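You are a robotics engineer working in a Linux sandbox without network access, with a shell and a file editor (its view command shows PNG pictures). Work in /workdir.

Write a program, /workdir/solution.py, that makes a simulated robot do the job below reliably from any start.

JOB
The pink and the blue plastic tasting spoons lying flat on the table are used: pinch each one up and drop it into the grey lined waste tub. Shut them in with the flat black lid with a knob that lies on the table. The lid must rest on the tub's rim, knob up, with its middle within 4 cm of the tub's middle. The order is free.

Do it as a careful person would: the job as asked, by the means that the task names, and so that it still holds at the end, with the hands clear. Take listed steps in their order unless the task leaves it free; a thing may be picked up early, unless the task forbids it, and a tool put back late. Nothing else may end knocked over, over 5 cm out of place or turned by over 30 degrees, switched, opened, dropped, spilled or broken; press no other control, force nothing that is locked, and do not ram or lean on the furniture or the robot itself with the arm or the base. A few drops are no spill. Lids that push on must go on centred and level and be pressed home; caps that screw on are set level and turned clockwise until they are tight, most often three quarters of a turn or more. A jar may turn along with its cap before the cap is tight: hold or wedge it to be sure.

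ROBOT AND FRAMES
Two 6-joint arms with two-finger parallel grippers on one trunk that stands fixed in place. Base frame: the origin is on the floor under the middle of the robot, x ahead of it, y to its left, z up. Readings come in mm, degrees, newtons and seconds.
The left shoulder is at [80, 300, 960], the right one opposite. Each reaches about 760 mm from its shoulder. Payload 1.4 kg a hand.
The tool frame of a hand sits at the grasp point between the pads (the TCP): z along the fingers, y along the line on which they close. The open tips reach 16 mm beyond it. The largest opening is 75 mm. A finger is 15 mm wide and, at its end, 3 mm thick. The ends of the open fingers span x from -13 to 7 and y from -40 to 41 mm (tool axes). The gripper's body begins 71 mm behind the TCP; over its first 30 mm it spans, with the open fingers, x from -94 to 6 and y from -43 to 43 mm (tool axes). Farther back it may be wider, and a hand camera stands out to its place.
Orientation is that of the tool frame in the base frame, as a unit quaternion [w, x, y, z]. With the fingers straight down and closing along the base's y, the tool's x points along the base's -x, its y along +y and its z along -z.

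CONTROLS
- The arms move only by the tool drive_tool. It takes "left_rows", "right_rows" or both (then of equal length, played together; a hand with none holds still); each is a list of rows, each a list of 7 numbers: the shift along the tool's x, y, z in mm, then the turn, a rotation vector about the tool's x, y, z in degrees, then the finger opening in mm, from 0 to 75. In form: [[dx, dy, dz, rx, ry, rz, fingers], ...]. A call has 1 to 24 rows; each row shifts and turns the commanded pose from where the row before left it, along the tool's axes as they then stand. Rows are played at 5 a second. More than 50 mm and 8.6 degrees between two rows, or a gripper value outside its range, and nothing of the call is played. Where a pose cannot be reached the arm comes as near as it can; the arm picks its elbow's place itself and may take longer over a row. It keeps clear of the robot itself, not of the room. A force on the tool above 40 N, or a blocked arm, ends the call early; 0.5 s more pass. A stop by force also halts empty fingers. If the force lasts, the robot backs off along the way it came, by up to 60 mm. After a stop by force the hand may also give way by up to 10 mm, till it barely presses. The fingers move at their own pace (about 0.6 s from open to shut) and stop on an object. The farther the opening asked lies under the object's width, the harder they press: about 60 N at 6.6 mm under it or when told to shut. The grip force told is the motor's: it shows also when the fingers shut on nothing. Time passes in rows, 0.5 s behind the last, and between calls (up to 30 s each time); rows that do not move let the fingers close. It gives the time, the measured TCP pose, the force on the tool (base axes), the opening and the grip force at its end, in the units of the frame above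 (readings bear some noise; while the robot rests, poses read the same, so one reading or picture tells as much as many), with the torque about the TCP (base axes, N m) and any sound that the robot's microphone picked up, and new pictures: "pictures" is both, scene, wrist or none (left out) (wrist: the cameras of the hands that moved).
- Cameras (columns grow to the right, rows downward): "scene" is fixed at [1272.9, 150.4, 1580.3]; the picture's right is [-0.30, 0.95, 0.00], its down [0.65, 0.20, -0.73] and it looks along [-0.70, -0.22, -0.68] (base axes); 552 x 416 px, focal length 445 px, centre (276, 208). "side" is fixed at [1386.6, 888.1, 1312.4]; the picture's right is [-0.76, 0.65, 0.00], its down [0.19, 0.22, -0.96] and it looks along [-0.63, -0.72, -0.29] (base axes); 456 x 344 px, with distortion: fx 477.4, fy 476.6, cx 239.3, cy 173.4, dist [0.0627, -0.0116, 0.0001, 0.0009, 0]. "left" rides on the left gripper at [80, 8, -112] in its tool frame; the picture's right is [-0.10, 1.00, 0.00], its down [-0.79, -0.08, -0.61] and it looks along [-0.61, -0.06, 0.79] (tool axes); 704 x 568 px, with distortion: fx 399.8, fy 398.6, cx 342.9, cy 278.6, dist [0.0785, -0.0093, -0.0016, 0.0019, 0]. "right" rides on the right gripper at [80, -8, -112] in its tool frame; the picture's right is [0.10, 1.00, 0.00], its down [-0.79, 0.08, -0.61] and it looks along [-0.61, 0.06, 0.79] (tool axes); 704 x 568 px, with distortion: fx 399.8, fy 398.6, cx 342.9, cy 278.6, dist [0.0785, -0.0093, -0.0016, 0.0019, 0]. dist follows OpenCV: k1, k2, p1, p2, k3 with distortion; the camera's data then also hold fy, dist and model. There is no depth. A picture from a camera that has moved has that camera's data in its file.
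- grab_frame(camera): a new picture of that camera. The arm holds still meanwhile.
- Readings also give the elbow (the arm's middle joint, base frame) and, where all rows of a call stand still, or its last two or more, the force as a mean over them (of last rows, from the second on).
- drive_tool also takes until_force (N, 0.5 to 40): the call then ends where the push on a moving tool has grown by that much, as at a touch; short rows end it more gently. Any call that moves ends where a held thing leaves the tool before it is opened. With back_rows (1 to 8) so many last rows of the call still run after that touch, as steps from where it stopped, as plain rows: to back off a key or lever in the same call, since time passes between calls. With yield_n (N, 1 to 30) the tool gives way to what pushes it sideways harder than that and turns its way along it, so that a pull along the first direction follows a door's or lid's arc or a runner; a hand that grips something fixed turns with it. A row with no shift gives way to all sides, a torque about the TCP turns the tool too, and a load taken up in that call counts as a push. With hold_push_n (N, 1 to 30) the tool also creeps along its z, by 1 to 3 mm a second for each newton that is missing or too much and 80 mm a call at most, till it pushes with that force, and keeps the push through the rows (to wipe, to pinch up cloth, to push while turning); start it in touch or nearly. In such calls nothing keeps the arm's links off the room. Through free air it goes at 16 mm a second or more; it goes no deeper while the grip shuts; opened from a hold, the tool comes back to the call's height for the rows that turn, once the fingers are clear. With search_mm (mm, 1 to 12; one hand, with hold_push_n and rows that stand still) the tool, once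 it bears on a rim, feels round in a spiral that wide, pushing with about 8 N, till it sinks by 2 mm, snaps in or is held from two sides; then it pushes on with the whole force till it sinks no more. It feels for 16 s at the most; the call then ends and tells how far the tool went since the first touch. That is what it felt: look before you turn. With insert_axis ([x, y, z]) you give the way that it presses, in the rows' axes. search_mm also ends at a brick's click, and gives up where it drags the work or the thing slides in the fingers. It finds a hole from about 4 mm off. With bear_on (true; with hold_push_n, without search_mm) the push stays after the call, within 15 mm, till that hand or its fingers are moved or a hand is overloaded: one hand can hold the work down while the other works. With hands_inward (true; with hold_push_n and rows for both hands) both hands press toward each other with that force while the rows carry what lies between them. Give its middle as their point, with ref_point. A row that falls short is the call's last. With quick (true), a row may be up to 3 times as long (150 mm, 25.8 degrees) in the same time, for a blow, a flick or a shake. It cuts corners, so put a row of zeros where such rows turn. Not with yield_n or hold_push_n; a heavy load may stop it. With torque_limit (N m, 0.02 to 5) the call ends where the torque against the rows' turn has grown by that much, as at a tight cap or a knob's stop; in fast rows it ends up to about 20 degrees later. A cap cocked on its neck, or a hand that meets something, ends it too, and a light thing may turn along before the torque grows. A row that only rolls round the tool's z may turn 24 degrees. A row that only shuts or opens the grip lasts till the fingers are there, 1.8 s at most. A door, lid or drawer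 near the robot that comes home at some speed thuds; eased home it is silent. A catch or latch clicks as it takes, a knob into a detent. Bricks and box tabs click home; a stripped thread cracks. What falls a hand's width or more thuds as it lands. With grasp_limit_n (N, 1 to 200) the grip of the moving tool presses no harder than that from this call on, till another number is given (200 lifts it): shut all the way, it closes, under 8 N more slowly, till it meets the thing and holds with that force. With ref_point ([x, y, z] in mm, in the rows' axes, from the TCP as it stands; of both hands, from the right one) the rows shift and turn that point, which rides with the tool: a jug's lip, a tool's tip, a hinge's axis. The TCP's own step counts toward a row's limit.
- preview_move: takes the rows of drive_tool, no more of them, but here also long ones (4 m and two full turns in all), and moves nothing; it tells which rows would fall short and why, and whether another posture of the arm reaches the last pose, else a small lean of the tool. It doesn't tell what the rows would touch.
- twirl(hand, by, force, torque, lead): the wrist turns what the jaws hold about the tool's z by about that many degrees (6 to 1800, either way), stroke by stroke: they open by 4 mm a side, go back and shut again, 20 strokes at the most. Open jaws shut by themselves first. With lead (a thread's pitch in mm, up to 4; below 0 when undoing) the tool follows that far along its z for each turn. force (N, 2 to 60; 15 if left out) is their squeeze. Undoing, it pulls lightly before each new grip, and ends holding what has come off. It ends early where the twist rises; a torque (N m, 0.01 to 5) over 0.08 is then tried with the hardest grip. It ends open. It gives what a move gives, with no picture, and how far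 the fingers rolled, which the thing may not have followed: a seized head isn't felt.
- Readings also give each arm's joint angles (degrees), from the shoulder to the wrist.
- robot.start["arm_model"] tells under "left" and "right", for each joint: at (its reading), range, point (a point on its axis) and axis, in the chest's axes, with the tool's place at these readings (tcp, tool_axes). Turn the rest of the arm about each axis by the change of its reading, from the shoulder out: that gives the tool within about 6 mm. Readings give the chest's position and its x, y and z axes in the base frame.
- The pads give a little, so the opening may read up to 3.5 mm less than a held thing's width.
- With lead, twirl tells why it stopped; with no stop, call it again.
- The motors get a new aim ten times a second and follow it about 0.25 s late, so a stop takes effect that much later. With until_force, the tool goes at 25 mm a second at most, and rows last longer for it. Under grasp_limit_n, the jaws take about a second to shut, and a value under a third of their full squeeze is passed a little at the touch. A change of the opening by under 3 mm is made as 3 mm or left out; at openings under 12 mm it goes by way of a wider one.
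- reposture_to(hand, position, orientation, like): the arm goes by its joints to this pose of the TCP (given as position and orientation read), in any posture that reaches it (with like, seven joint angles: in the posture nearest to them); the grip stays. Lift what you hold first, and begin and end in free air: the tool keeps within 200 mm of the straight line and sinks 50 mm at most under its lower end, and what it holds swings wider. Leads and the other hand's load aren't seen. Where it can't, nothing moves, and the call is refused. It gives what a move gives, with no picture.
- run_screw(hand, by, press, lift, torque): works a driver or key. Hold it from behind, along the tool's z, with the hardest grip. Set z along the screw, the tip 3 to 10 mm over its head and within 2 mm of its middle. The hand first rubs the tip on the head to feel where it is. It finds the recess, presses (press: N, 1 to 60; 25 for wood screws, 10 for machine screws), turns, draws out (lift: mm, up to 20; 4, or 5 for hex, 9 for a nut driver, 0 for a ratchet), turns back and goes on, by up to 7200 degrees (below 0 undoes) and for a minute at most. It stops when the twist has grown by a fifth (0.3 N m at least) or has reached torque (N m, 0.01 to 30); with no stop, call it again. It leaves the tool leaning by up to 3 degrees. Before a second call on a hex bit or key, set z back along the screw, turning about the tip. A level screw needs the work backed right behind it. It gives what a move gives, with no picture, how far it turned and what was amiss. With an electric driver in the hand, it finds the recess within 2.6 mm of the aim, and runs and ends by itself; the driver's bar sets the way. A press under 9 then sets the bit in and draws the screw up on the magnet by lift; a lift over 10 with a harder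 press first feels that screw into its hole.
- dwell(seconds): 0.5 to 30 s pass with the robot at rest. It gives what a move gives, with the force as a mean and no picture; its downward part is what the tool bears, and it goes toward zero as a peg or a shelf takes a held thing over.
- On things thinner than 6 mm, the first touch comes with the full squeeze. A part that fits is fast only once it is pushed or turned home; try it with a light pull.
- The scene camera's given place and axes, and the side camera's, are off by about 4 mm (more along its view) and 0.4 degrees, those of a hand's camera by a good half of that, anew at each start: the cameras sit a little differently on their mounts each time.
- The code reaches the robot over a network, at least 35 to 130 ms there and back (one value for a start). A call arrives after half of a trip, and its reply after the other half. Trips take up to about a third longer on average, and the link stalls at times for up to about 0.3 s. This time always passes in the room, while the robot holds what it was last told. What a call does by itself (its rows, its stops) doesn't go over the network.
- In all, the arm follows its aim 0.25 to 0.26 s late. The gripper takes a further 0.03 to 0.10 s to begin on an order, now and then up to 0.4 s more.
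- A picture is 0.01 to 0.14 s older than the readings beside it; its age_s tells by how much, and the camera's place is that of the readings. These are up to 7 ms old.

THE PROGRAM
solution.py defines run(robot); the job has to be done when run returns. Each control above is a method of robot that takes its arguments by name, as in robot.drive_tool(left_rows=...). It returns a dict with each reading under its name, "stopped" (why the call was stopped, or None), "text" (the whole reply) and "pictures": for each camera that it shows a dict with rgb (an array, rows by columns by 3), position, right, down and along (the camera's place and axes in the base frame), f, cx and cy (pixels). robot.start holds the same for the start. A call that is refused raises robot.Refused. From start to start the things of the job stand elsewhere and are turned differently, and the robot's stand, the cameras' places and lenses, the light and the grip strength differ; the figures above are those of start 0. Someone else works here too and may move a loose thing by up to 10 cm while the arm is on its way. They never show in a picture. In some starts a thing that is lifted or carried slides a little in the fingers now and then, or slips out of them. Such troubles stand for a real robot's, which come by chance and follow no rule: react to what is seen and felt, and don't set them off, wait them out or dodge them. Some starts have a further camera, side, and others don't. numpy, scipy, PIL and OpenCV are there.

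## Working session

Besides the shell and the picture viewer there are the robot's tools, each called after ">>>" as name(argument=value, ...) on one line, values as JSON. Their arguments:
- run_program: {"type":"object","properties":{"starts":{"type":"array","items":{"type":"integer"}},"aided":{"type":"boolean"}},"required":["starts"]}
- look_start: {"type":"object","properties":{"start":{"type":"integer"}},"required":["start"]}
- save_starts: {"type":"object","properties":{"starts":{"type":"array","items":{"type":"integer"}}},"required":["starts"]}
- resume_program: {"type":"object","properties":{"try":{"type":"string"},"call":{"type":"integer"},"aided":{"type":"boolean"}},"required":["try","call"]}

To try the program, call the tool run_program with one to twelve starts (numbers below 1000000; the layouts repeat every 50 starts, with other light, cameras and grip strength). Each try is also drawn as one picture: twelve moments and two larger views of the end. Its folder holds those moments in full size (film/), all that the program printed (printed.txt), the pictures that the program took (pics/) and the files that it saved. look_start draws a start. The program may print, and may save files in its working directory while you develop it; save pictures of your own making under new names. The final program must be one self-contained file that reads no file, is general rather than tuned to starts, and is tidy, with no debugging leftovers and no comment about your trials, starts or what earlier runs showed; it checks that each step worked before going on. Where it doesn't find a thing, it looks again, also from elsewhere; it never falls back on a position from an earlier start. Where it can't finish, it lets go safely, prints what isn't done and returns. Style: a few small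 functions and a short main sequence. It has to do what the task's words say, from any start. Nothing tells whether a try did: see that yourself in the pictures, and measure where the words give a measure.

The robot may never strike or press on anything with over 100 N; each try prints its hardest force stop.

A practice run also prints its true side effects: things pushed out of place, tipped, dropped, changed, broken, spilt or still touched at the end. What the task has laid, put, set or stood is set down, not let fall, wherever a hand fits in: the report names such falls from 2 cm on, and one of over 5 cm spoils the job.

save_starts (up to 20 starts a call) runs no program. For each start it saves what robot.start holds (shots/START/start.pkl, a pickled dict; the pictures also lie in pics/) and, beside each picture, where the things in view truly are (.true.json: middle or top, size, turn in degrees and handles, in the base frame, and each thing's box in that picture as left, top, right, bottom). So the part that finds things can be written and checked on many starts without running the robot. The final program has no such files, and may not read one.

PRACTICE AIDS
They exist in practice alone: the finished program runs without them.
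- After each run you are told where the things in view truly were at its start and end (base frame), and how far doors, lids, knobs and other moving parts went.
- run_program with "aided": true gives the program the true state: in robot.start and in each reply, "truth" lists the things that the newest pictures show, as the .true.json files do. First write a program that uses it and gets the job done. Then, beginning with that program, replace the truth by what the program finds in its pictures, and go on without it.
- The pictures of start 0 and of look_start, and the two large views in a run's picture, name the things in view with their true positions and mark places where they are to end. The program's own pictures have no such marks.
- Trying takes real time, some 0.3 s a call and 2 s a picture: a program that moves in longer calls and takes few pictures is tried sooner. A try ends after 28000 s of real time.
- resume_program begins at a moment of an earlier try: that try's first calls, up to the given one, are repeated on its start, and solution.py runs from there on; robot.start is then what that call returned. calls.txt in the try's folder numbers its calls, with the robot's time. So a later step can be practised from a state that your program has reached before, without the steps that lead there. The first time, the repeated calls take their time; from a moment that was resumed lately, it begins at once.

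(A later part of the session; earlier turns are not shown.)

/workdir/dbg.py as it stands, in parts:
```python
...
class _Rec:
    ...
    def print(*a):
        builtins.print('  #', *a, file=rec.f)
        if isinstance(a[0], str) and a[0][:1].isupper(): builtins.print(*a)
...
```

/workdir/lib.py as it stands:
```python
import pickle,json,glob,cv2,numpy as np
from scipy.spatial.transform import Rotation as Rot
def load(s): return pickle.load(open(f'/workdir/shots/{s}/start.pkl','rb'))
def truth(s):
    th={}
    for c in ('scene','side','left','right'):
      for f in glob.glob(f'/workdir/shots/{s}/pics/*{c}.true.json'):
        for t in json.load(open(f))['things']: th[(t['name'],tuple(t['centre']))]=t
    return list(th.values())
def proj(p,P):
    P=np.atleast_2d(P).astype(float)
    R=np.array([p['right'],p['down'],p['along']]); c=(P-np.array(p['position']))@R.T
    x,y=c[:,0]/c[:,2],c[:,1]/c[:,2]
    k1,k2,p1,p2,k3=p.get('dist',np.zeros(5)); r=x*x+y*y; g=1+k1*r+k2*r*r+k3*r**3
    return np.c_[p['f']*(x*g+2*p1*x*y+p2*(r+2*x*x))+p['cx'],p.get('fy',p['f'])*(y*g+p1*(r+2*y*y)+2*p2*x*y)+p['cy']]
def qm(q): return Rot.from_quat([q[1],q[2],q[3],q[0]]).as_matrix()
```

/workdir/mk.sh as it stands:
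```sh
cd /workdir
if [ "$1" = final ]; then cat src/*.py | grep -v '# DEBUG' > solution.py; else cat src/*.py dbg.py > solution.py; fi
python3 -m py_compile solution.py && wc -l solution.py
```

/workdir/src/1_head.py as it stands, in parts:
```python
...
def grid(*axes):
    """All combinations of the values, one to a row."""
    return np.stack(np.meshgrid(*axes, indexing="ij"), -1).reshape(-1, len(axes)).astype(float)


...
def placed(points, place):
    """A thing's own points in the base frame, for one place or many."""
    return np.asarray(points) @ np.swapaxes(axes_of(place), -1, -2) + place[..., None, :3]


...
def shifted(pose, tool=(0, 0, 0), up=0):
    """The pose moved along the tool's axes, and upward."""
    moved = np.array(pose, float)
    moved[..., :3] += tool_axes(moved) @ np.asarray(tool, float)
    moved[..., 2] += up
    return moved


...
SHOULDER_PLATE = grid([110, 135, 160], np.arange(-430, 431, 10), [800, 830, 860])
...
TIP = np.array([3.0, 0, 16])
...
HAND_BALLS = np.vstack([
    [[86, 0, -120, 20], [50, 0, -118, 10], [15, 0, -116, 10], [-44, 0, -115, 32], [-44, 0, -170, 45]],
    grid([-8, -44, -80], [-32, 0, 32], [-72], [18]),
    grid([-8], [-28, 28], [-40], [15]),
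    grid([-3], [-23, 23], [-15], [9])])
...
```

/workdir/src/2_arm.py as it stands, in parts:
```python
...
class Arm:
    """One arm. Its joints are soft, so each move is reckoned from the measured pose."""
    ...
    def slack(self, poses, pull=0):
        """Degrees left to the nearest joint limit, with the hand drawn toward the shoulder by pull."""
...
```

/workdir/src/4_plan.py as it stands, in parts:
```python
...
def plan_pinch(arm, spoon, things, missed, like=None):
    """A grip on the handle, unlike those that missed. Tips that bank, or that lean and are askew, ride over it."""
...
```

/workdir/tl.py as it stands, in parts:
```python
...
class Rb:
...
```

View /workdir/runs/022_start163/film.png

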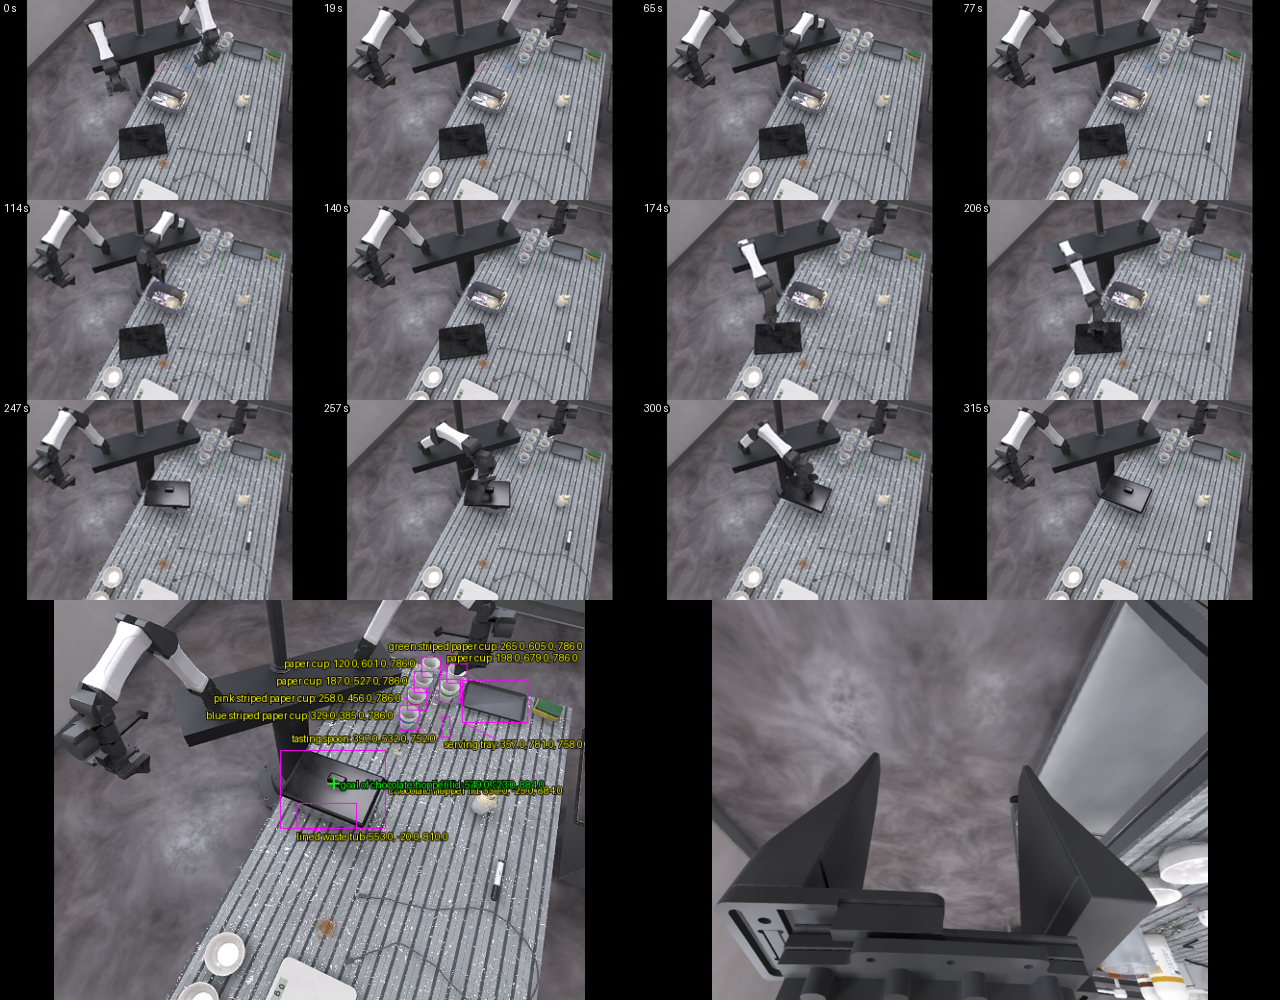

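```bash
cd /workdir && sh mk.sh final && grep -n 'DEBUG\|print(\|open(\|pickle\|truth' solution.py; md5sum solution.py; cp solution.py final_v1.py
```

```text
920 solution.py
753:                print("Trouble:", trouble)
919:        print(f"Not done: the {colour} spoon is not in the tub.")
920:    print("Done: both spoons are in the tub and the lid is on it." if covered else "Not done: the tub is not shut.")
1abcc22fb4bac53d908242549e2ef648  solution.py
```

>>> run_program(starts=[30,31,32,33,34,35,36,37,38,39])

```text
start 30: the program ran to its end; ended at 353 s after 224 calls; force stops 5, the hardest at 40 N; side effects: none; picture: runs/023_start30/film.png
truly, at the start (base frame, mm): tasting spoon middle [380.0, -2.0, 752.0], turned -141.0 degrees; lined waste tub middle [579.0, -39.0, 810.0], turned 45.0 degrees; tasting spoon middle [472.0, 200.0, 752.0], turned -174.0 degrees; chocolate hopper lid middle [774.0, -307.0, 774.0], turned 179.0 degrees; blue striped paper cup middle [329.0, 315.0, 786.0], turned 105.0 degrees; pink striped paper cup middle [258.0, 385.0, 786.0], turned 55.0 degrees; tasting spoon middle [397.0, 461.0, 752.0], turned -40.0 degrees; paper cup middle [187.0, 456.0, 786.0], turned 5.0 degrees; small white ice cream cup middle [753.0, 378.0, 804.0], turned -100.0 degrees; paper cup middle [120.0, 530.0, 786.0], turned -45.0 degrees; paper cup middle [198.0, 608.0, 786.0], turned 155.0 degrees; serving tray middle [357.0, 711.0, 758.0], turned -43.0 degrees
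truly, at the end (base frame, mm): tasting spoon middle [571.0, -42.0, 765.0], turned -108.0 degrees; lined waste tub middle [579.0, -38.0, 810.0], turned 45.0 degrees; tasting spoon middle [575.0, -61.0, 767.0], turned 161.0 degrees; chocolate hopper lid middle [576.0, -60.0, 883.0], turned 140.0 degrees; green striped paper cup middle [265.0, 534.0, 786.0], turned -155.0 degrees; paper cup middle [198.0, 608.0, 786.0], turned 155.0 degrees; paper cup middle [187.0, 456.0, 786.0], turned 5.0 degrees; pink striped paper cup middle [258.0, 385.0, 786.0], turned 55.0 degrees; tasting spoon middle [397.0, 461.0, 752.0], turned -40.0 degrees; paper cup middle [120.0, 530.0, 786.0], turned -45.0 degrees; serving tray middle [357.0, 711.0, 758.0], turned -43.0 degrees; blue striped paper cup middle [329.0, 315.0, 786.0], turned 105.0 degrees; sponge middle [481.0, 877.0, 766.0]
truly, parts that move: kitchen scale tare button slides from 0 (shut) to 2 (open) mm: -0 at the start, -0 to -0 on the way, -0 at the end
Trouble: the pink spoon is not in the left hand
Trouble: the right arm did not get to its goal
Done: both spoons are in the tub and the lid is on it.

start 31: the program ran to its end; ended at 185 s after 119 calls; force stops 0; side effects: none; picture: runs/023_start31/film.png
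truly, at the start (base frame, mm): tasting spoon middle [506.0, 226.0, 752.0], turned -170.0 degrees; lined waste tub middle [430.0, 36.0, 810.0], turned 0.0 degrees; tasting spoon middle [692.0, 206.0, 752.0], turned 137.0 degrees; chocolate hopper lid middle [476.0, -211.0, 774.0], turned -5.0 degrees; blue striped paper cup middle [605.0, 390.0, 786.0], turned 60.0 degrees; pink striped paper cup middle [605.0, 490.0, 786.0], turned 10.0 degrees; data lead plug middle [678.0, -315.0, 753.0], turned -165.0 degrees; sundae bowl middle [390.0, -620.0, 773.0], turned -90.0 degrees; paper cup middle [605.0, 590.0, 786.0], turned -40.0 degrees; data lead plug middle [706.0, -502.0, 753.0], turned -140.0 degrees; tasting spoon middle [757.0, 445.0, 752.0], turned -85.0 degrees; green striped paper cup middle [715.0, 590.0, 786.0], turned 160.0 degrees; kitchen scale middle [650.0, -640.0, 759.0], turned -90.0 degrees
truly, at the end (base frame, mm): tasting spoon middle [428.0, 16.0, 756.0], turned 137.0 degrees; lined waste tub middle [430.0, 36.0, 810.0], turned 0.0 degrees; tasting spoon middle [435.0, 25.0, 766.0], turned -173.0 degrees; chocolate hopper lid middle [432.0, 33.0, 884.0], turned -87.0 degrees; sundae bowl middle [390.0, -620.0, 773.0], turned -90.0 degrees; sundae bowl middle [390.0, -755.0, 773.0], turned -90.0 degrees; paper cup middle [605.0, 590.0, 786.0], turned -40.0 degrees; kitchen scale tare button middle [564.0, -695.0, 769.0], slid to -0.0 (shut 0.0, open 2.0); pink striped paper cup middle [605.0, 490.0, 786.0], turned 10.0 degrees; blue striped paper cup middle [605.0, 390.0, 786.0], turned 60.0 degrees; kitchen scale middle [650.0, -640.0, 759.0], turned -90.0 degrees; dial middle [580.0, -820.0, 798.0], turned to 0.0 degrees (shut 0.0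, open 355.0); kitchen timer middle [580.0, -820.0, 767.0], turned -90.0 degrees; measuring jug middle [420.0, -960.0, 822.0], turned -70.0 degrees; data lead plug middle [706.0, -502.0, 753.0], turned -140.0 degrees
truly, parts that move: dial turns from 0 (shut) to 355 (open) degrees: 0 at the start, 0 to 0 on the way, 0 at the end; kitchen scale tare button slides from 0 (shut) to 2 (open) mm: -0 at the start, -0 to -0 on the way, -0 at the end
Done: both spoons are in the tub and the lid is on it.

start 32: the program ran to its end; ended at 264 s after 174 calls; force stops 0; side effects: none; picture: runs/023_start32/film.png
truly, at the start (base frame, mm): tasting spoon middle [432.0, 142.0, 752.0], turned -97.0 degrees; lined waste tub middle [553.0, 23.0, 810.0], turned 45.0 degrees; tasting spoon middle [545.0, 226.0, 752.0], turned 37.0 degrees; chocolate hopper lid middle [747.0, -339.0, 774.0], turned 134.0 degrees; blue striped paper cup middle [329.0, 315.0, 786.0], turned 105.0 degrees; pink striped paper cup middle [258.0, 385.0, 786.0], turned 55.0 degrees; tasting spoon middle [397.0, 461.0, 752.0], turned -40.0 degrees; paper cup middle [187.0, 456.0, 786.0], turned 5.0 degrees; green striped paper cup middle [265.0, 534.0, 786.0], turned -155.0 degrees; small white ice cream cup middle [753.0, 378.0, 804.0], turned -100.0 degrees; paper cup middle [120.0, 530.0, 786.0], turned -45.0 degrees
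truly, at the end (base frame, mm): tasting spoon middle [540.0, 5.0, 756.0], turned 142.0 degrees; lined waste tub middle [553.0, 23.0, 810.0], turned 45.0 degrees; tasting spoon middle [531.0, -6.0, 759.0], turned -20.0 degrees; chocolate hopper lid middle [552.0, 27.0, 884.0], turned 134.0 degrees; green striped paper cup middle [265.0, 534.0, 786.0], turned -155.0 degrees; paper cup middle [187.0, 456.0, 786.0], turned 5.0 degrees; tasting spoon middle [397.0, 461.0, 752.0], turned -40.0 degrees; pink striped paper cup middle [258.0, 385.0, 786.0], turned 55.0 degrees; paper cup middle [120.0, 530.0, 786.0], turned -45.0 degrees; blue striped paper cup middle [329.0, 315.0, 786.0], turned 105.0 degrees
Done: both spoons are in the tub and the lid is on it.

start 33: the program ran to its end; ended at 362 s after 228 calls; force stops 0; side effects: none; picture: runs/023_start33/film.png
truly, at the start (base frame, mm): tasting spoon middle [358.0, 85.0, 752.0], turned 128.0 degrees; lined waste tub middle [608.0, -7.0, 810.0], turned 45.0 degrees; tasting spoon middle [498.0, 273.0, 752.0], turned -25.0 degrees; chocolate hopper lid middle [743.0, -231.0, 774.0], turned -130.0 degrees; blue striped paper cup middle [329.0, 315.0, 786.0], turned 105.0 degrees; pink striped paper cup middle [258.0, 385.0, 786.0], turned 55.0 degrees; tasting spoon middle [397.0, 461.0, 752.0], turned -40.0 degrees; paper cup middle [187.0, 456.0, 786.0], turned 5.0 degrees; green striped paper cup middle [265.0, 534.0, 786.0], turned -155.0 degrees; paper cup middle [120.0, 530.0, 786.0], turned -45.0 degrees; small white ice cream cup middle [753.0, 378.0, 804.0], turned -100.0 degrees; paper cup middle [198.0, 608.0, 786.0], turned 155.0 degrees; serving tray middle [357.0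, 711.0, 758.0], turned -43.0 degrees
truly, at the end (base frame, mm): tasting spoon middle [611.0, -39.0, 756.0], turned 2.0 degrees; lined waste tub middle [607.0, -6.0, 810.0], turned 44.0 degrees; tasting spoon middle [555.0, -29.0, 756.0], turned 50.0 degrees; chocolate hopper lid middle [596.0, -9.0, 883.0], turned -46.0 degrees; green striped paper cup middle [265.0, 534.0, 786.0], turned -155.0 degrees; paper cup middle [198.0, 608.0, 786.0], turned 155.0 degrees; paper cup middle [187.0, 456.0, 786.0], turned 5.0 degrees; pink striped paper cup middle [258.0, 385.0, 786.0], turned 55.0 degrees; tasting spoon middle [397.0, 461.0, 752.0], turned -40.0 degrees; paper cup middle [120.0, 530.0, 786.0], turned -45.0 degrees; serving tray middle [357.0, 711.0, 758.0], turned -43.0 degrees; blue striped paper cup middle [329.0, 315.0, 786.0], turned 105.0 degrees
Trouble: the lid is not in the right hand
Trouble: the lid is not in the right hand
Done: both spoons are in the tub and the lid is on it.

start 34: the program ran to its end; ended at 76 s after 60 calls; force stops 0; side effects: none; picture: runs/023_start34/film.png
truly, at the start (base frame, mm): tasting spoon middle [516.0, 229.0, 752.0], turned -14.0 degrees; lined waste tub middle [543.0, 41.0, 810.0], turned 0.0 degrees; tasting spoon middle [783.0, 312.0, 752.0], turned -131.0 degrees; chocolate hopper lid middle [597.0, -306.0, 774.0], turned -171.0 degrees; sundae bowl middle [540.0, -570.0, 773.0], turned -90.0 degrees; blue striped paper cup middle [755.0, 440.0, 786.0], turned 60.0 degrees; pink striped paper cup middle [755.0, 540.0, 786.0], turned 10.0 degrees; sundae bowl middle [540.0, -705.0, 773.0], turned -90.0 degrees
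truly, at the end (base frame, mm): tasting spoon middle [531.0, 20.0, 756.0], turned -32.0 degrees; lined waste tub middle [543.0, 41.0, 810.0], turned 0.0 degrees; tasting spoon middle [783.0, 312.0, 752.0], turned -131.0 degrees; chocolate hopper lid middle [597.0, -306.0, 774.0], turned -171.0 degrees; sundae bowl middle [540.0, -570.0, 773.0], turned -90.0 degrees; sundae bowl middle [540.0, -705.0, 773.0], turned -90.0 degrees
Trouble: the blue spoon is out of reach
Trouble: the blue spoon is out of reach
Trouble: the blue spoon is out of reach
Trouble: the blue spoon is out of reach
Trouble: the blue spoon is out of reach
Trouble: the blue spoon is out of reach
Trouble: the blue spoon is out of reach
Trouble: the blue spoon is out of reach
Not done: the blue spoon is not in the tub.
Not done: the tub is not shut.

start 35: the program ran to its end; ended at 185 s after 119 calls; force stops 0; side effects: none; picture: runs/023_start35/film.png
truly, at the start (base frame, mm): tasting spoon middle [257.0, 159.0, 752.0], turned 91.0 degrees; lined waste tub middle [481.0, -17.0, 810.0], turned 45.0 degrees; tasting spoon middle [491.0, 182.0, 752.0], turned 37.0 degrees; chocolate hopper lid middle [646.0, -191.0, 774.0], turned -67.0 degrees; blue striped paper cup middle [329.0, 385.0, 786.0], turned 105.0 degrees; pink striped paper cup middle [258.0, 456.0, 786.0], turned 55.0 degrees; tasting spoon middle [397.0, 532.0, 752.0], turned -40.0 degrees; paper cup middle [187.0, 527.0, 786.0], turned 5.0 degrees; green striped paper cup middle [265.0, 605.0, 786.0], turned -155.0 degrees; small white ice cream cup middle [753.0, 449.0, 804.0], turned -100.0 degrees; paper cup middle [120.0, 601.0, 786.0], turned -45.0 degrees; paper cup middle [198.0, 679.0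, 786.0], turned 155.0 degrees
truly, at the end (base frame, mm): tasting spoon middle [508.0, -29.0, 756.0], turned -176.0 degrees; lined waste tub middle [481.0, -17.0, 810.0], turned 45.0 degrees; tasting spoon middle [526.0, -32.0, 761.0], turned 46.0 degrees; chocolate hopper lid middle [484.0, -21.0, 884.0], turned -44.0 degrees; green striped paper cup middle [265.0, 605.0, 786.0], turned -155.0 degrees; pink striped paper cup middle [258.0, 456.0, 786.0], turned 55.0 degrees; paper cup middle [187.0, 527.0, 786.0], turned 5.0 degrees; tasting spoon middle [397.0, 532.0, 752.0], turned -40.0 degrees; blue striped paper cup middle [329.0, 385.0, 786.0], turned 105.0 degrees; paper cup middle [198.0, 679.0, 786.0], turned 155.0 degrees; paper cup middle [120.0, 601.0, 786.0], turned -45.0 degrees; serving tray middle [357.0, 781.0, 758.0], turned -43.0 degrees
Done: both spoons are in the tub and the lid is on it.

start 36: the program ran to its end; ended at 248 s after 160 calls; force stops 0; side effects: none; picture: runs/023_start36/film.png
truly, at the start (base frame, mm): tasting spoon middle [481.0, 158.0, 752.0], turned -132.0 degrees; lined waste tub middle [494.0, -46.0, 810.0], turned 45.0 degrees; tasting spoon middle [603.0, 276.0, 752.0], turned -42.0 degrees; chocolate hopper lid middle [767.0, -298.0, 774.0], turned 23.0 degrees; blue striped paper cup middle [364.0, 350.0, 786.0], turned 105.0 degrees; pink striped paper cup middle [293.0, 421.0, 786.0], turned 55.0 degrees; tasting spoon middle [433.0, 496.0, 752.0], turned -40.0 degrees; paper cup middle [223.0, 491.0, 786.0], turned 5.0 degrees; green striped paper cup middle [301.0, 569.0, 786.0], turned -155.0 degrees; paper cup middle [233.0, 643.0, 786.0], turned 155.0 degrees; small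 white ice cream cup middle [788.0, 414.0, 804.0], turned -100.0 degrees
truly, at the end (base frame, mm): tasting spoon middle [520.0, -59.0, 756.0], turned -171.0 degrees; lined waste tub middle [494.0, -46.0, 810.0], turned 45.0 degrees; tasting spoon middle [483.0, -59.0, 762.0], turned -22.0 degrees; chocolate hopper lid middle [489.0, -42.0, 884.0], turned -39.0 degrees; green striped paper cup middle [301.0, 569.0, 786.0], turned -155.0 degrees; paper cup middle [223.0, 491.0, 786.0], turned 5.0 degrees; paper cup middle [233.0, 643.0, 786.0], turned 155.0 degrees; pink striped paper cup middle [293.0, 421.0, 786.0], turned 55.0 degrees; tasting spoon middle [433.0, 496.0, 752.0], turned -40.0 degrees; blue striped paper cup middle [364.0, 350.0, 786.0], turned 105.0 degrees; serving tray middle [392.0, 746.0, 758.0], turned -43.0 degrees
truly, parts that move: kitchen scale tare button slides from 0 (shut) to 2 (open) mm: -0 at the start, -0 to -0 on the way, -0 at the end
Done: both spoons are in the tub and the lid is on it.

start 37: the program ran to its end; ended at 196 s after 124 calls; force stops 0; side effects: none; picture: runs/023_start37/film.png
truly, at the start (base frame, mm): tasting spoon middle [314.0, 194.0, 752.0], turned -34.0 degrees; lined waste tub middle [575.0, -6.0, 810.0], turned 45.0 degrees; tasting spoon middle [436.0, 299.0, 752.0], turned 171.0 degrees; chocolate hopper lid middle [671.0, -305.0, 774.0], turned -61.0 degrees; blue striped paper cup middle [258.0, 385.0, 786.0], turned 105.0 degrees; tasting spoon middle [327.0, 532.0, 752.0], turned -40.0 degrees; pink striped paper cup middle [187.0, 456.0, 786.0], turned 55.0 degrees; small white ice cream cup middle [682.0, 449.0, 804.0], turned -100.0 degrees; paper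 cup middle [117.0, 527.0, 786.0], turned 5.0 degrees; green striped paper cup middle [194.0, 605.0, 786.0], turned -155.0 degrees
truly, at the end (base frame, mm): lined waste tub middle [575.0, -6.0, 810.0], turned 45.0 degrees; tasting spoon middle [583.0, -18.0, 759.0], turned 156.0 degrees; chocolate hopper lid middle [579.0, -6.0, 884.0], turned -43.0 degrees; tasting spoon middle [327.0, 532.0, 752.0], turned -40.0 degrees; green striped paper cup middle [194.0, 605.0, 786.0], turned -155.0 degrees; pink striped paper cup middle [187.0, 456.0, 786.0], turned 55.0 degrees; blue striped paper cup middle [258.0, 385.0, 786.0], turned 105.0 degrees; paper cup middle [117.0, 527.0, 786.0], turned 5.0 degrees; paper cup middle [127.0, 679.0, 786.0], turned 155.0 degrees; serving tray middle [286.0, 781.0, 758.0], turned -43.0 degrees; paper cup middle [49.0, 601.0, 786.0], turned -45.0 degrees; small white ice cream cup middle [682.0, 449.0, 804.0], turned -100.0 degrees; sponge middle [410.0, 948.0, 766.0]
truly, parts that move: kitchen scale tare button slides from 0 (shut) to 2 (open) mm: -0 at the start, -0 to -0 on the way, -0 at the end
Done: both spoons are in the tub and the lid is on it.

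start 38: the program ran to its end; ended at 177 s after 114 calls; force stops 0; side effects: none; picture: runs/023_start38/film.png
truly, at the start (base frame, mm): tasting spoon middle [314.0, 82.0, 752.0], turned 167.0 degrees; lined waste tub middle [561.0, -6.0, 810.0], turned 45.0 degrees; tasting spoon middle [364.0, 229.0, 752.0], turned 88.0 degrees; chocolate hopper lid middle [653.0, -245.0, 774.0], turned 119.0 degrees; blue striped paper cup middle [293.0, 350.0, 786.0], turned 105.0 degrees; tasting spoon middle [362.0, 496.0, 752.0], turned -40.0 degrees; pink striped paper cup middle [223.0, 421.0, 786.0], turned 55.0 degrees; green striped paper cup middle [230.0, 569.0, 786.0], turned -155.0 degrees; small white ice cream cup middle [718.0, 414.0, 804.0], turned -100.0 degrees; paper cup middle [85.0, 566.0, 786.0], turned -45.0 degrees; paper cup middle [163.0, 643.0, 786.0], turned 155.0 degrees
truly, at the end (base frame, mm): tasting spoon middle [565.0, -15.0, 756.0], turned 148.0 degrees; lined waste tub middle [561.0, -6.0, 810.0], turned 45.0 degrees; tasting spoon middle [568.0, -9.0, 760.0], turned 165.0 degrees; chocolate hopper lid middle [562.0, -8.0, 884.0], turned 135.0 degrees; green striped paper cup middle [230.0, 569.0, 786.0], turned -155.0 degrees; tasting spoon middle [362.0, 496.0, 752.0], turned -40.0 degrees; pink striped paper cup middle [223.0, 421.0, 786.0], turned 55.0 degrees; paper cup middle [152.0, 491.0, 786.0], turned 5.0 degrees; paper cup middle [163.0, 643.0, 786.0], turned 155.0 degrees; blue striped paper cup middle [293.0, 350.0, 786.0], turned 105.0 degrees; serving tray middle [322.0, 746.0, 758.0], turned -43.0 degrees; paper cup middle [85.0, 566.0, 786.0], turned -45.0 degrees
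Done: both spoons are in the tub and the lid is on it.

start 39: the program ran to its end; ended at 145 s after 101 calls; force stops 0; side effects: none; picture: runs/023_start39/film.png
truly, at the start (base frame, mm): tasting spoon middle [336.0, 140.0, 752.0], turned 61.0 degrees; lined waste tub middle [489.0, 12.0, 810.0], turned 45.0 degrees; tasting spoon middle [621.0, 195.0, 752.0], turned -123.0 degrees; chocolate hopper lid middle [713.0, -247.0, 774.0], turned -51.0 degrees; blue striped paper cup middle [364.0, 350.0, 786.0], turned 105.0 degrees; pink striped paper cup middle [293.0, 421.0, 786.0], turned 55.0 degrees; tasting spoon middle [433.0, 496.0, 752.0], turned -40.0 degrees; small white ice cream cup middle [788.0, 414.0, 804.0], turned -100.0 degrees
truly, at the end (base frame, mm): tasting spoon middle [471.0, 10.0, 756.0], turned -26.0 degrees; lined waste tub middle [489.0, 12.0, 810.0], turned 45.0 degrees; tasting spoon middle [705.0, 234.0, 752.0], turned -127.0 degrees; chocolate hopper lid middle [713.0, -247.0, 774.0], turned -51.0 degrees; pink striped paper cup middle [293.0, 421.0, 786.0], turned 55.0 degrees; blue striped paper cup middle [364.0, 350.0, 786.0], turned 105.0 degrees
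Trouble: the blue spoon is not where it was seen
Trouble: the blue spoon is not in the left hand
Trouble: the blue spoon is out of reach
Trouble: the blue spoon is out of reach
Trouble: the blue spoon is out of reach
Trouble: the blue spoon is out of reach
Trouble: the blue spoon is out of reach
Trouble: the blue spoon is out of reach
Not done: the blue spoon is not in the tub.
Not done: the tub is not shut.
```

View /workdir/runs/023_start30/film.png

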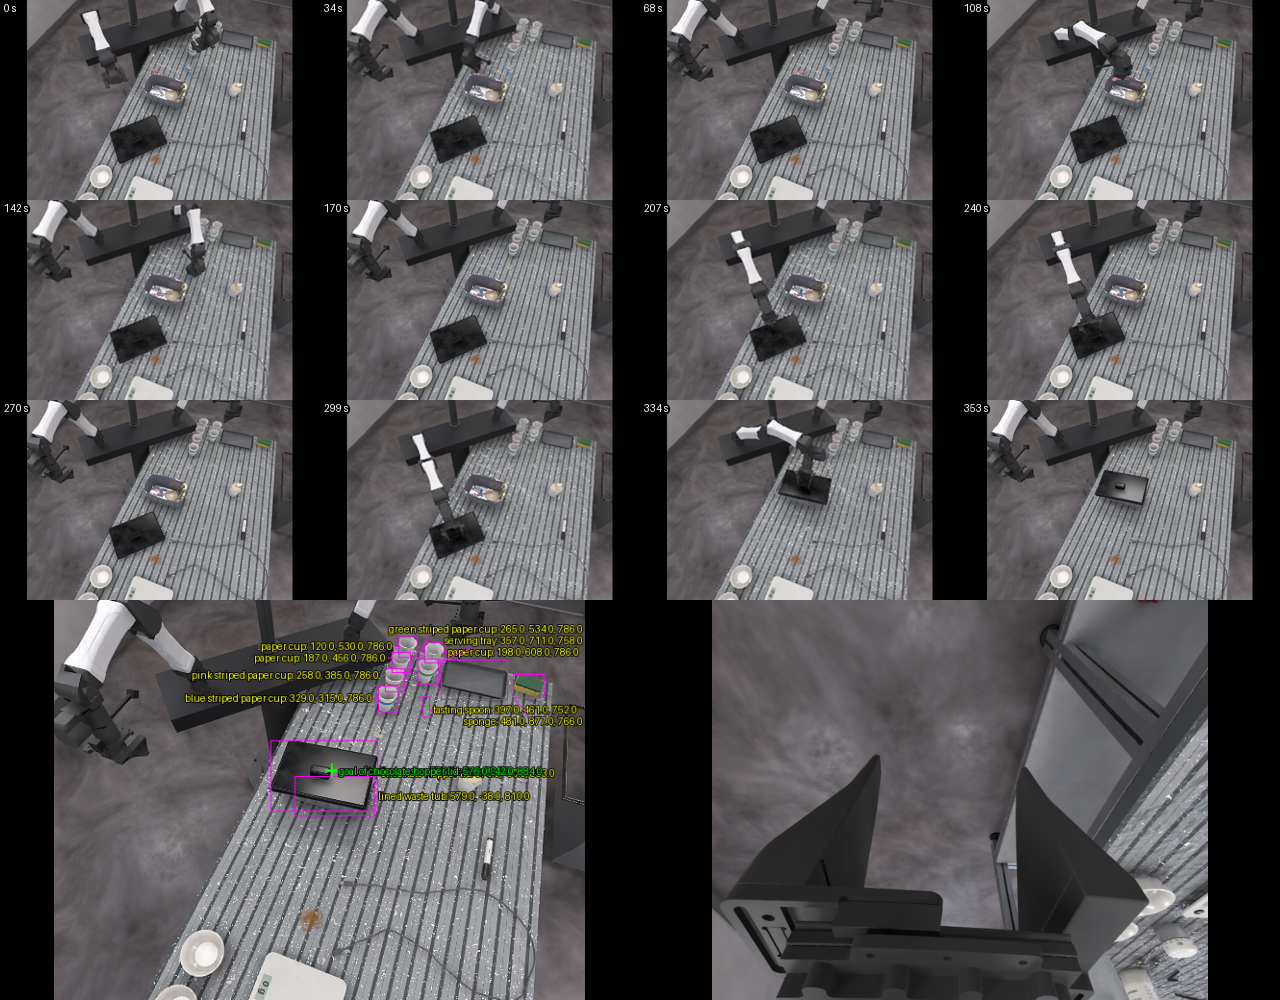

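```bash
cd /workdir && ls runs/023_start30; head -c 600 runs/023_start30/calls.txt; echo; grep -n -i 'stop\|force' runs/023_start30/calls.txt | cut -c1-200 | head; cat tl.py; cat t41.py | head -30
```

```text
calls.txt
film
film.png
pics
printed.txt
solution.py
1 1.2 s drive_tool
2 3.4 s drive_tool
3 4.6 s drive_tool
4 7.6 s drive_tool
5 8.8 s drive_tool
6 11.0 s drive_tool
7 12.2 s drive_tool
8 15.2 s drive_tool
9 15.3 s grab_frame
10 15.7 s grab_frame
11 16.1 s grab_frame
12 22.5 s drive_tool
13 26.3 s drive_tool
14 28.3 s drive_tool
15 29.4 s drive_tool
16 29.5 s grab_frame
17 31.5 s drive_tool
18 31.6 s grab_frame
19 33.6 s drive_tool
20 35.1 s drive_tool
21 36.5 s drive_tool
22 37.9 s drive_tool
23 39.3 s drive_tool
24 40.7 s drive_tool
25 42.5 s drive_tool
26 43.9 s drive_tool
27 45.1 s drive_tool
28 46.3 s drive_tool
29 47.5 s drive_tool
30 48
from lib import *
import time,sys
exec(''.join(open(f).read() for f in sorted(glob.glob('/workdir/src/*.py'))))
np.set_printoptions(precision=1,suppress=True,linewidth=230)
class Rb:
    def __init__(s,d): s.start=d
    def grab_frame(s,camera): return s.start
def log(n): return pickle.load(open(sorted(glob.glob(f'/workdir/runs/*{n}'))[-1]+'/log.pkl','rb'))
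def view_at(L,i):
    r=L[i][2];cam=list(r['pictures'])[0];v=View(Rb(r),cam);v.im=r['pictures'][cam]['rgb'][...,::-1].copy()
    arms={}
    for h in SIDES:
        j=i
        while h+'_position' not in L[j][2]: j-=1
        arms[h]=Arm(Rb(L[j][2]),h)
    return v,arms.get(cam,arms)
def draw(v,pts,col=(0,255,0)):
    rays=pts-v.eye;flat=(rays[:,:2]/np.maximum(-rays[:,2:],1)).astype(np.float32)
    h=pts[cv2.convexHull(flat,returnPoints=False)[:,0]];o=np.linspace(h,np.roll(h,-1,0),20,False,axis=1).reshape(-1,3)
    cv2.polylines(v.im,[(v.project(o)*8).astype(np.int32)],True,col,1,cv2.LINE_AA,3)
def tile(ims,n=3,size=(480,380),out='v/a.png'):
    ims=[cv2.resize(i,size,interpolation=cv2.INTER_AREA) for i in ims]
    while len(ims)%n: ims.append(ims[0]*0)
    cv2.imwrite('/workdir/'+out,np.vstack([np.hstack(ims[i:i+n]) for i in range(0,len(ims),n)]))
def tplace(t):
    p=np.r_[t['centre'][:2],t['foot_top_z'][0],t['yaw'],0,0]
    if 'tub' in t['name']: p[:3]=placed([[-5,0,0]],p)[0]
    return p
def tget(T,n): return [tplace(t) for t in T if n in t['name'] and 'size' in t]
from tl import *
import multiprocessing as mp
def scene(s):
    T=truth(s);d=load(s);arms=[Arm(Rb(d),h) for h in SIDES];tub=tget(T,'tub')[0]
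    cups=[np.r_[c[:2],750,0,0,0] for c in tget(T,'striped')]
    return arms,tub,cups,tget(T,'spoon')[:2],tget(T,'lid')[0]
def job(s):
    arms,tub,cups,sp,lid=scene(s);things=obstacles(tub,*[placed(CUP,c) for c in cups]);o=[]
    for p in sp:
        a,c,g=best_arm(arms,plan_pinch,p,things,[]);pose=gripping(p,g)[None]
        o.append((c,f'{s} {own(p[:3],tub)[0,:2].round()} {wrap(p[3]-tub[3]):.0f} {a.name} {c:.1f} {shifted(g,TIP)[[0,3,4,5]]} clear {clearance(pose,things)[0]:.0f} slack {a.slack(pose)[0]:.0f}'))
    return o
if __name__=='__main__':
    R=sorted(sum(mp.Pool(2).map(job,range(30)),[]))[::-1]
    for r in R[:14]: print(r[1])
```

```bash
cd /workdir && sh mk.sh && cat > t52.py <<'E'
from tl import *
d=load(0);arm=Arm(Rb(d),'left');things=cKDTree(SHOULDER_PLATE)
print('pinch cost; rows x, cols spoon yaw 0..180')
for x in range(560,821,30):
    print(x,[f'{plan_pinch(arm,np.array([x,300,750,a,0,0.]),things,[])[0]:.0f}' for a in range(0,181,15)])
yaw,bank,lean=grid(range(0,106,15),range(-60,61,4),range(-32,61,4)).T
g=shifted(np.c_[0*yaw,0*yaw,0*yaw,yaw,bank,lean],-TIP)
low=(placed(HAND_BALLS[:14,:3]*[-1,1,-1],g)[...,2]-HAND_BALLS[:14,3]).min(1)
xs=np.arange(650,860,2)
far=np.array([np.where(arm.slack(g+[x,300,752,0,0,0])>6,x,0) for x in xs]).max(0)
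for y in range(0,106,15):
  for cl in (10,25):
    m=(yaw==y)&(low>cl);i=np.flatnonzero(m)[np.argmax(far[m])];print(y,cl,far[i],g[i,3:],end=' | ')
  print()
E
python3 t52.py
```

```text
972 solution.py
pinch cost; rows x, cols spoon yaw 0..180
560 ['0', '0', '0', '0', '0', '0', '0', '0', '0', '0', '0', '0', '0']
590 ['0', '0', '0', '0', '0', '0', '0', '0', '0', '0', '0', '0', '0']
620 ['0', '0', '0', '0', '1', '1', '3', '1', '1', '0', '0', '0', '0']
650 ['0', '0', '0', '1', '1', '3', '8', '3', '1', '1', '1', '1', '1']
680 ['1', '1', '1', '1', '3', '10', '23', '10', '3', '2', '1', '1', '1']
710 ['1', '1', '2', '3', '7', '22', '51', '23', '9', '4', '2', '2', '1']
740 ['2', '2', '3', '7', '17', '78', 'inf', '84', '24', '11', '7', '5', '5']
770 ['5', '5', '8', '16', '53', 'inf', 'inf', 'inf', 'inf', 'inf', 'inf', 'inf', 'inf']
800 ['28', 'inf', 'inf', 'inf', 'inf', 'inf', 'inf', 'inf', 'inf', 'inf', 'inf', 'inf', 'inf']
0 10 734 [  0. -12.  44.] | 0 25 718 [  0. -16.  40.] | 
15 10 760 [ 15. -40.  44.] | 15 25 736 [ 15. -24.  40.] | 
30 10 782 [ 30. -40.  44.] | 30 25 754 [ 30. -36.  36.] | 
45 10 790 [ 45. -48.  36.] | 45 25 766 [ 45. -36.  36.] | 
60 10 796 [ 60. -48.  36.] | 60 25 768 [ 60. -36.  36.] | 
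75 10 794 [ 75. -52.  20.] | 75 25 764 [ 75. -40.  24.] | 
90 10 794 [ 90. -52.   8.] | 90 25 758 [ 90. -40.   8.] | 
105 10 796 [105. -52.   0.] | 105 25 762 [105. -40.   0.] | 
```

>>> run_program(starts=[30,33], aided=true)

```text
start 30: the program ran to its end; ended at 310 s after 202 calls; force stops 1, the hardest at 40 N; side effects: none; picture: runs/024_start30/film.png
truly, at the start (base frame, mm): tasting spoon middle [380.0, -2.0, 752.0], turned -141.0 degrees; lined waste tub middle [579.0, -39.0, 810.0], turned 45.0 degrees; tasting spoon middle [472.0, 200.0, 752.0], turned -174.0 degrees; chocolate hopper lid middle [774.0, -307.0, 774.0], turned 179.0 degrees; blue striped paper cup middle [329.0, 315.0, 786.0], turned 105.0 degrees; pink striped paper cup middle [258.0, 385.0, 786.0], turned 55.0 degrees; tasting spoon middle [397.0, 461.0, 752.0], turned -40.0 degrees; paper cup middle [187.0, 456.0, 786.0], turned 5.0 degrees; small white ice cream cup middle [753.0, 378.0, 804.0], turned -100.0 degrees; paper cup middle [120.0, 530.0, 786.0], turned -45.0 degrees; paper cup middle [198.0, 608.0, 786.0], turned 155.0 degrees; serving tray middle [357.0, 711.0, 758.0], turned -43.0 degrees
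truly, at the end (base frame, mm): tasting spoon middle [588.0, -53.0, 756.0], turned -10.0 degrees; lined waste tub middle [580.0, -38.0, 810.0], turned 45.0 degrees; tasting spoon middle [603.0, -45.0, 759.0], turned -175.0 degrees; chocolate hopper lid middle [572.0, -36.0, 884.0], turned 138.0 degrees; green striped paper cup middle [265.0, 534.0, 786.0], turned -155.0 degrees; paper cup middle [198.0, 608.0, 786.0], turned 155.0 degrees; paper cup middle [187.0, 456.0, 786.0], turned 5.0 degrees; pink striped paper cup middle [258.0, 385.0, 786.0], turned 55.0 degrees; tasting spoon middle [397.0, 461.0, 752.0], turned -40.0 degrees; paper cup middle [120.0, 530.0, 786.0], turned -45.0 degrees; serving tray middle [357.0, 711.0, 758.0], turned -43.0 degrees; blue striped paper cup middle [329.0, 315.0, 786.0], turned 105.0 degrees; sponge middle [481.0, 877.0, 766.0]
truly, parts that move: kitchen scale tare button slides from 0 (shut) to 2 (open) mm: -0 at the start, -0 to -0 on the way, -0 at the end
Pinch pink left [-10.   0.   0.   4.] 6.5
Pinch blue left [-10. 180.   0.   4.] 7.0
Drag [inf 11.] [  68.     5.    32.2 -179.9    0.    40. ] [-40.   0.]
Carry right 9 [180.   0.  52.] 5
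Knob right 59.8 [-0.3 -0.1  4.4] 0.82
Carry right 1 [-90.  -0.  32.] 0
Knob right 31.6 [2.5 3.8 4.5] 0.66
Done: both spoons are in the tub and the lid is on it.
calls 203

start 33: the program ran to its end; ended at 283 s after 182 calls; force stops 0; side effects: none; picture: runs/024_start33/film.png
truly, at the start (base frame, mm): tasting spoon middle [358.0, 85.0, 752.0], turned 128.0 degrees; lined waste tub middle [608.0, -7.0, 810.0], turned 45.0 degrees; tasting spoon middle [498.0, 273.0, 752.0], turned -25.0 degrees; chocolate hopper lid middle [743.0, -231.0, 774.0], turned -130.0 degrees; blue striped paper cup middle [329.0, 315.0, 786.0], turned 105.0 degrees; pink striped paper cup middle [258.0, 385.0, 786.0], turned 55.0 degrees; tasting spoon middle [397.0, 461.0, 752.0], turned -40.0 degrees; paper cup middle [187.0, 456.0, 786.0], turned 5.0 degrees; green striped paper cup middle [265.0, 534.0, 786.0], turned -155.0 degrees; paper cup middle [120.0, 530.0, 786.0], turned -45.0 degrees; small white ice cream cup middle [753.0, 378.0, 804.0], turned -100.0 degrees; paper cup middle [198.0, 608.0, 786.0], turned 155.0 degrees; serving tray middle [357.0, 711.0, 758.0], turned -43.0 degrees
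truly, at the end (base frame, mm): tasting spoon middle [639.0, -20.0, 756.0], turned -164.0 degrees; lined waste tub middle [608.0, -7.0, 810.0], turned 45.0 degrees; tasting spoon middle [609.0, -38.0, 762.0], turned 8.0 degrees; chocolate hopper lid middle [598.0, -10.0, 883.0], turned -46.0 degrees; green striped paper cup middle [265.0, 534.0, 786.0], turned -155.0 degrees; paper cup middle [198.0, 608.0, 786.0], turned 155.0 degrees; paper cup middle [187.0, 456.0, 786.0], turned 5.0 degrees; tasting spoon middle [397.0, 461.0, 752.0], turned -40.0 degrees; pink striped paper cup middle [258.0, 385.0, 786.0], turned 55.0 degrees; paper cup middle [120.0, 530.0, 786.0], turned -45.0 degrees; serving tray middle [357.0, 711.0, 758.0], turned -43.0 degrees; blue striped paper cup middle [329.0, 315.0, 786.0], turned 105.0 degrees
Trouble: the pink spoon is not where it was seen
Pinch pink left [-10. 180.   0.   4.] 6.4
Pinch blue left [-10.   0.   0.   4.] 6.1
Drag [inf  5.] [  54.2  -59.2   33.2 -225.1    0.    32. ] [-80. -80.]
Carry right 2 [90.  0. 44.] 0
Knob right 31.7 [1.3 0.6 2.3] 0.91
Done: both spoons are in the tub and the lid is on it.
calls 183
```

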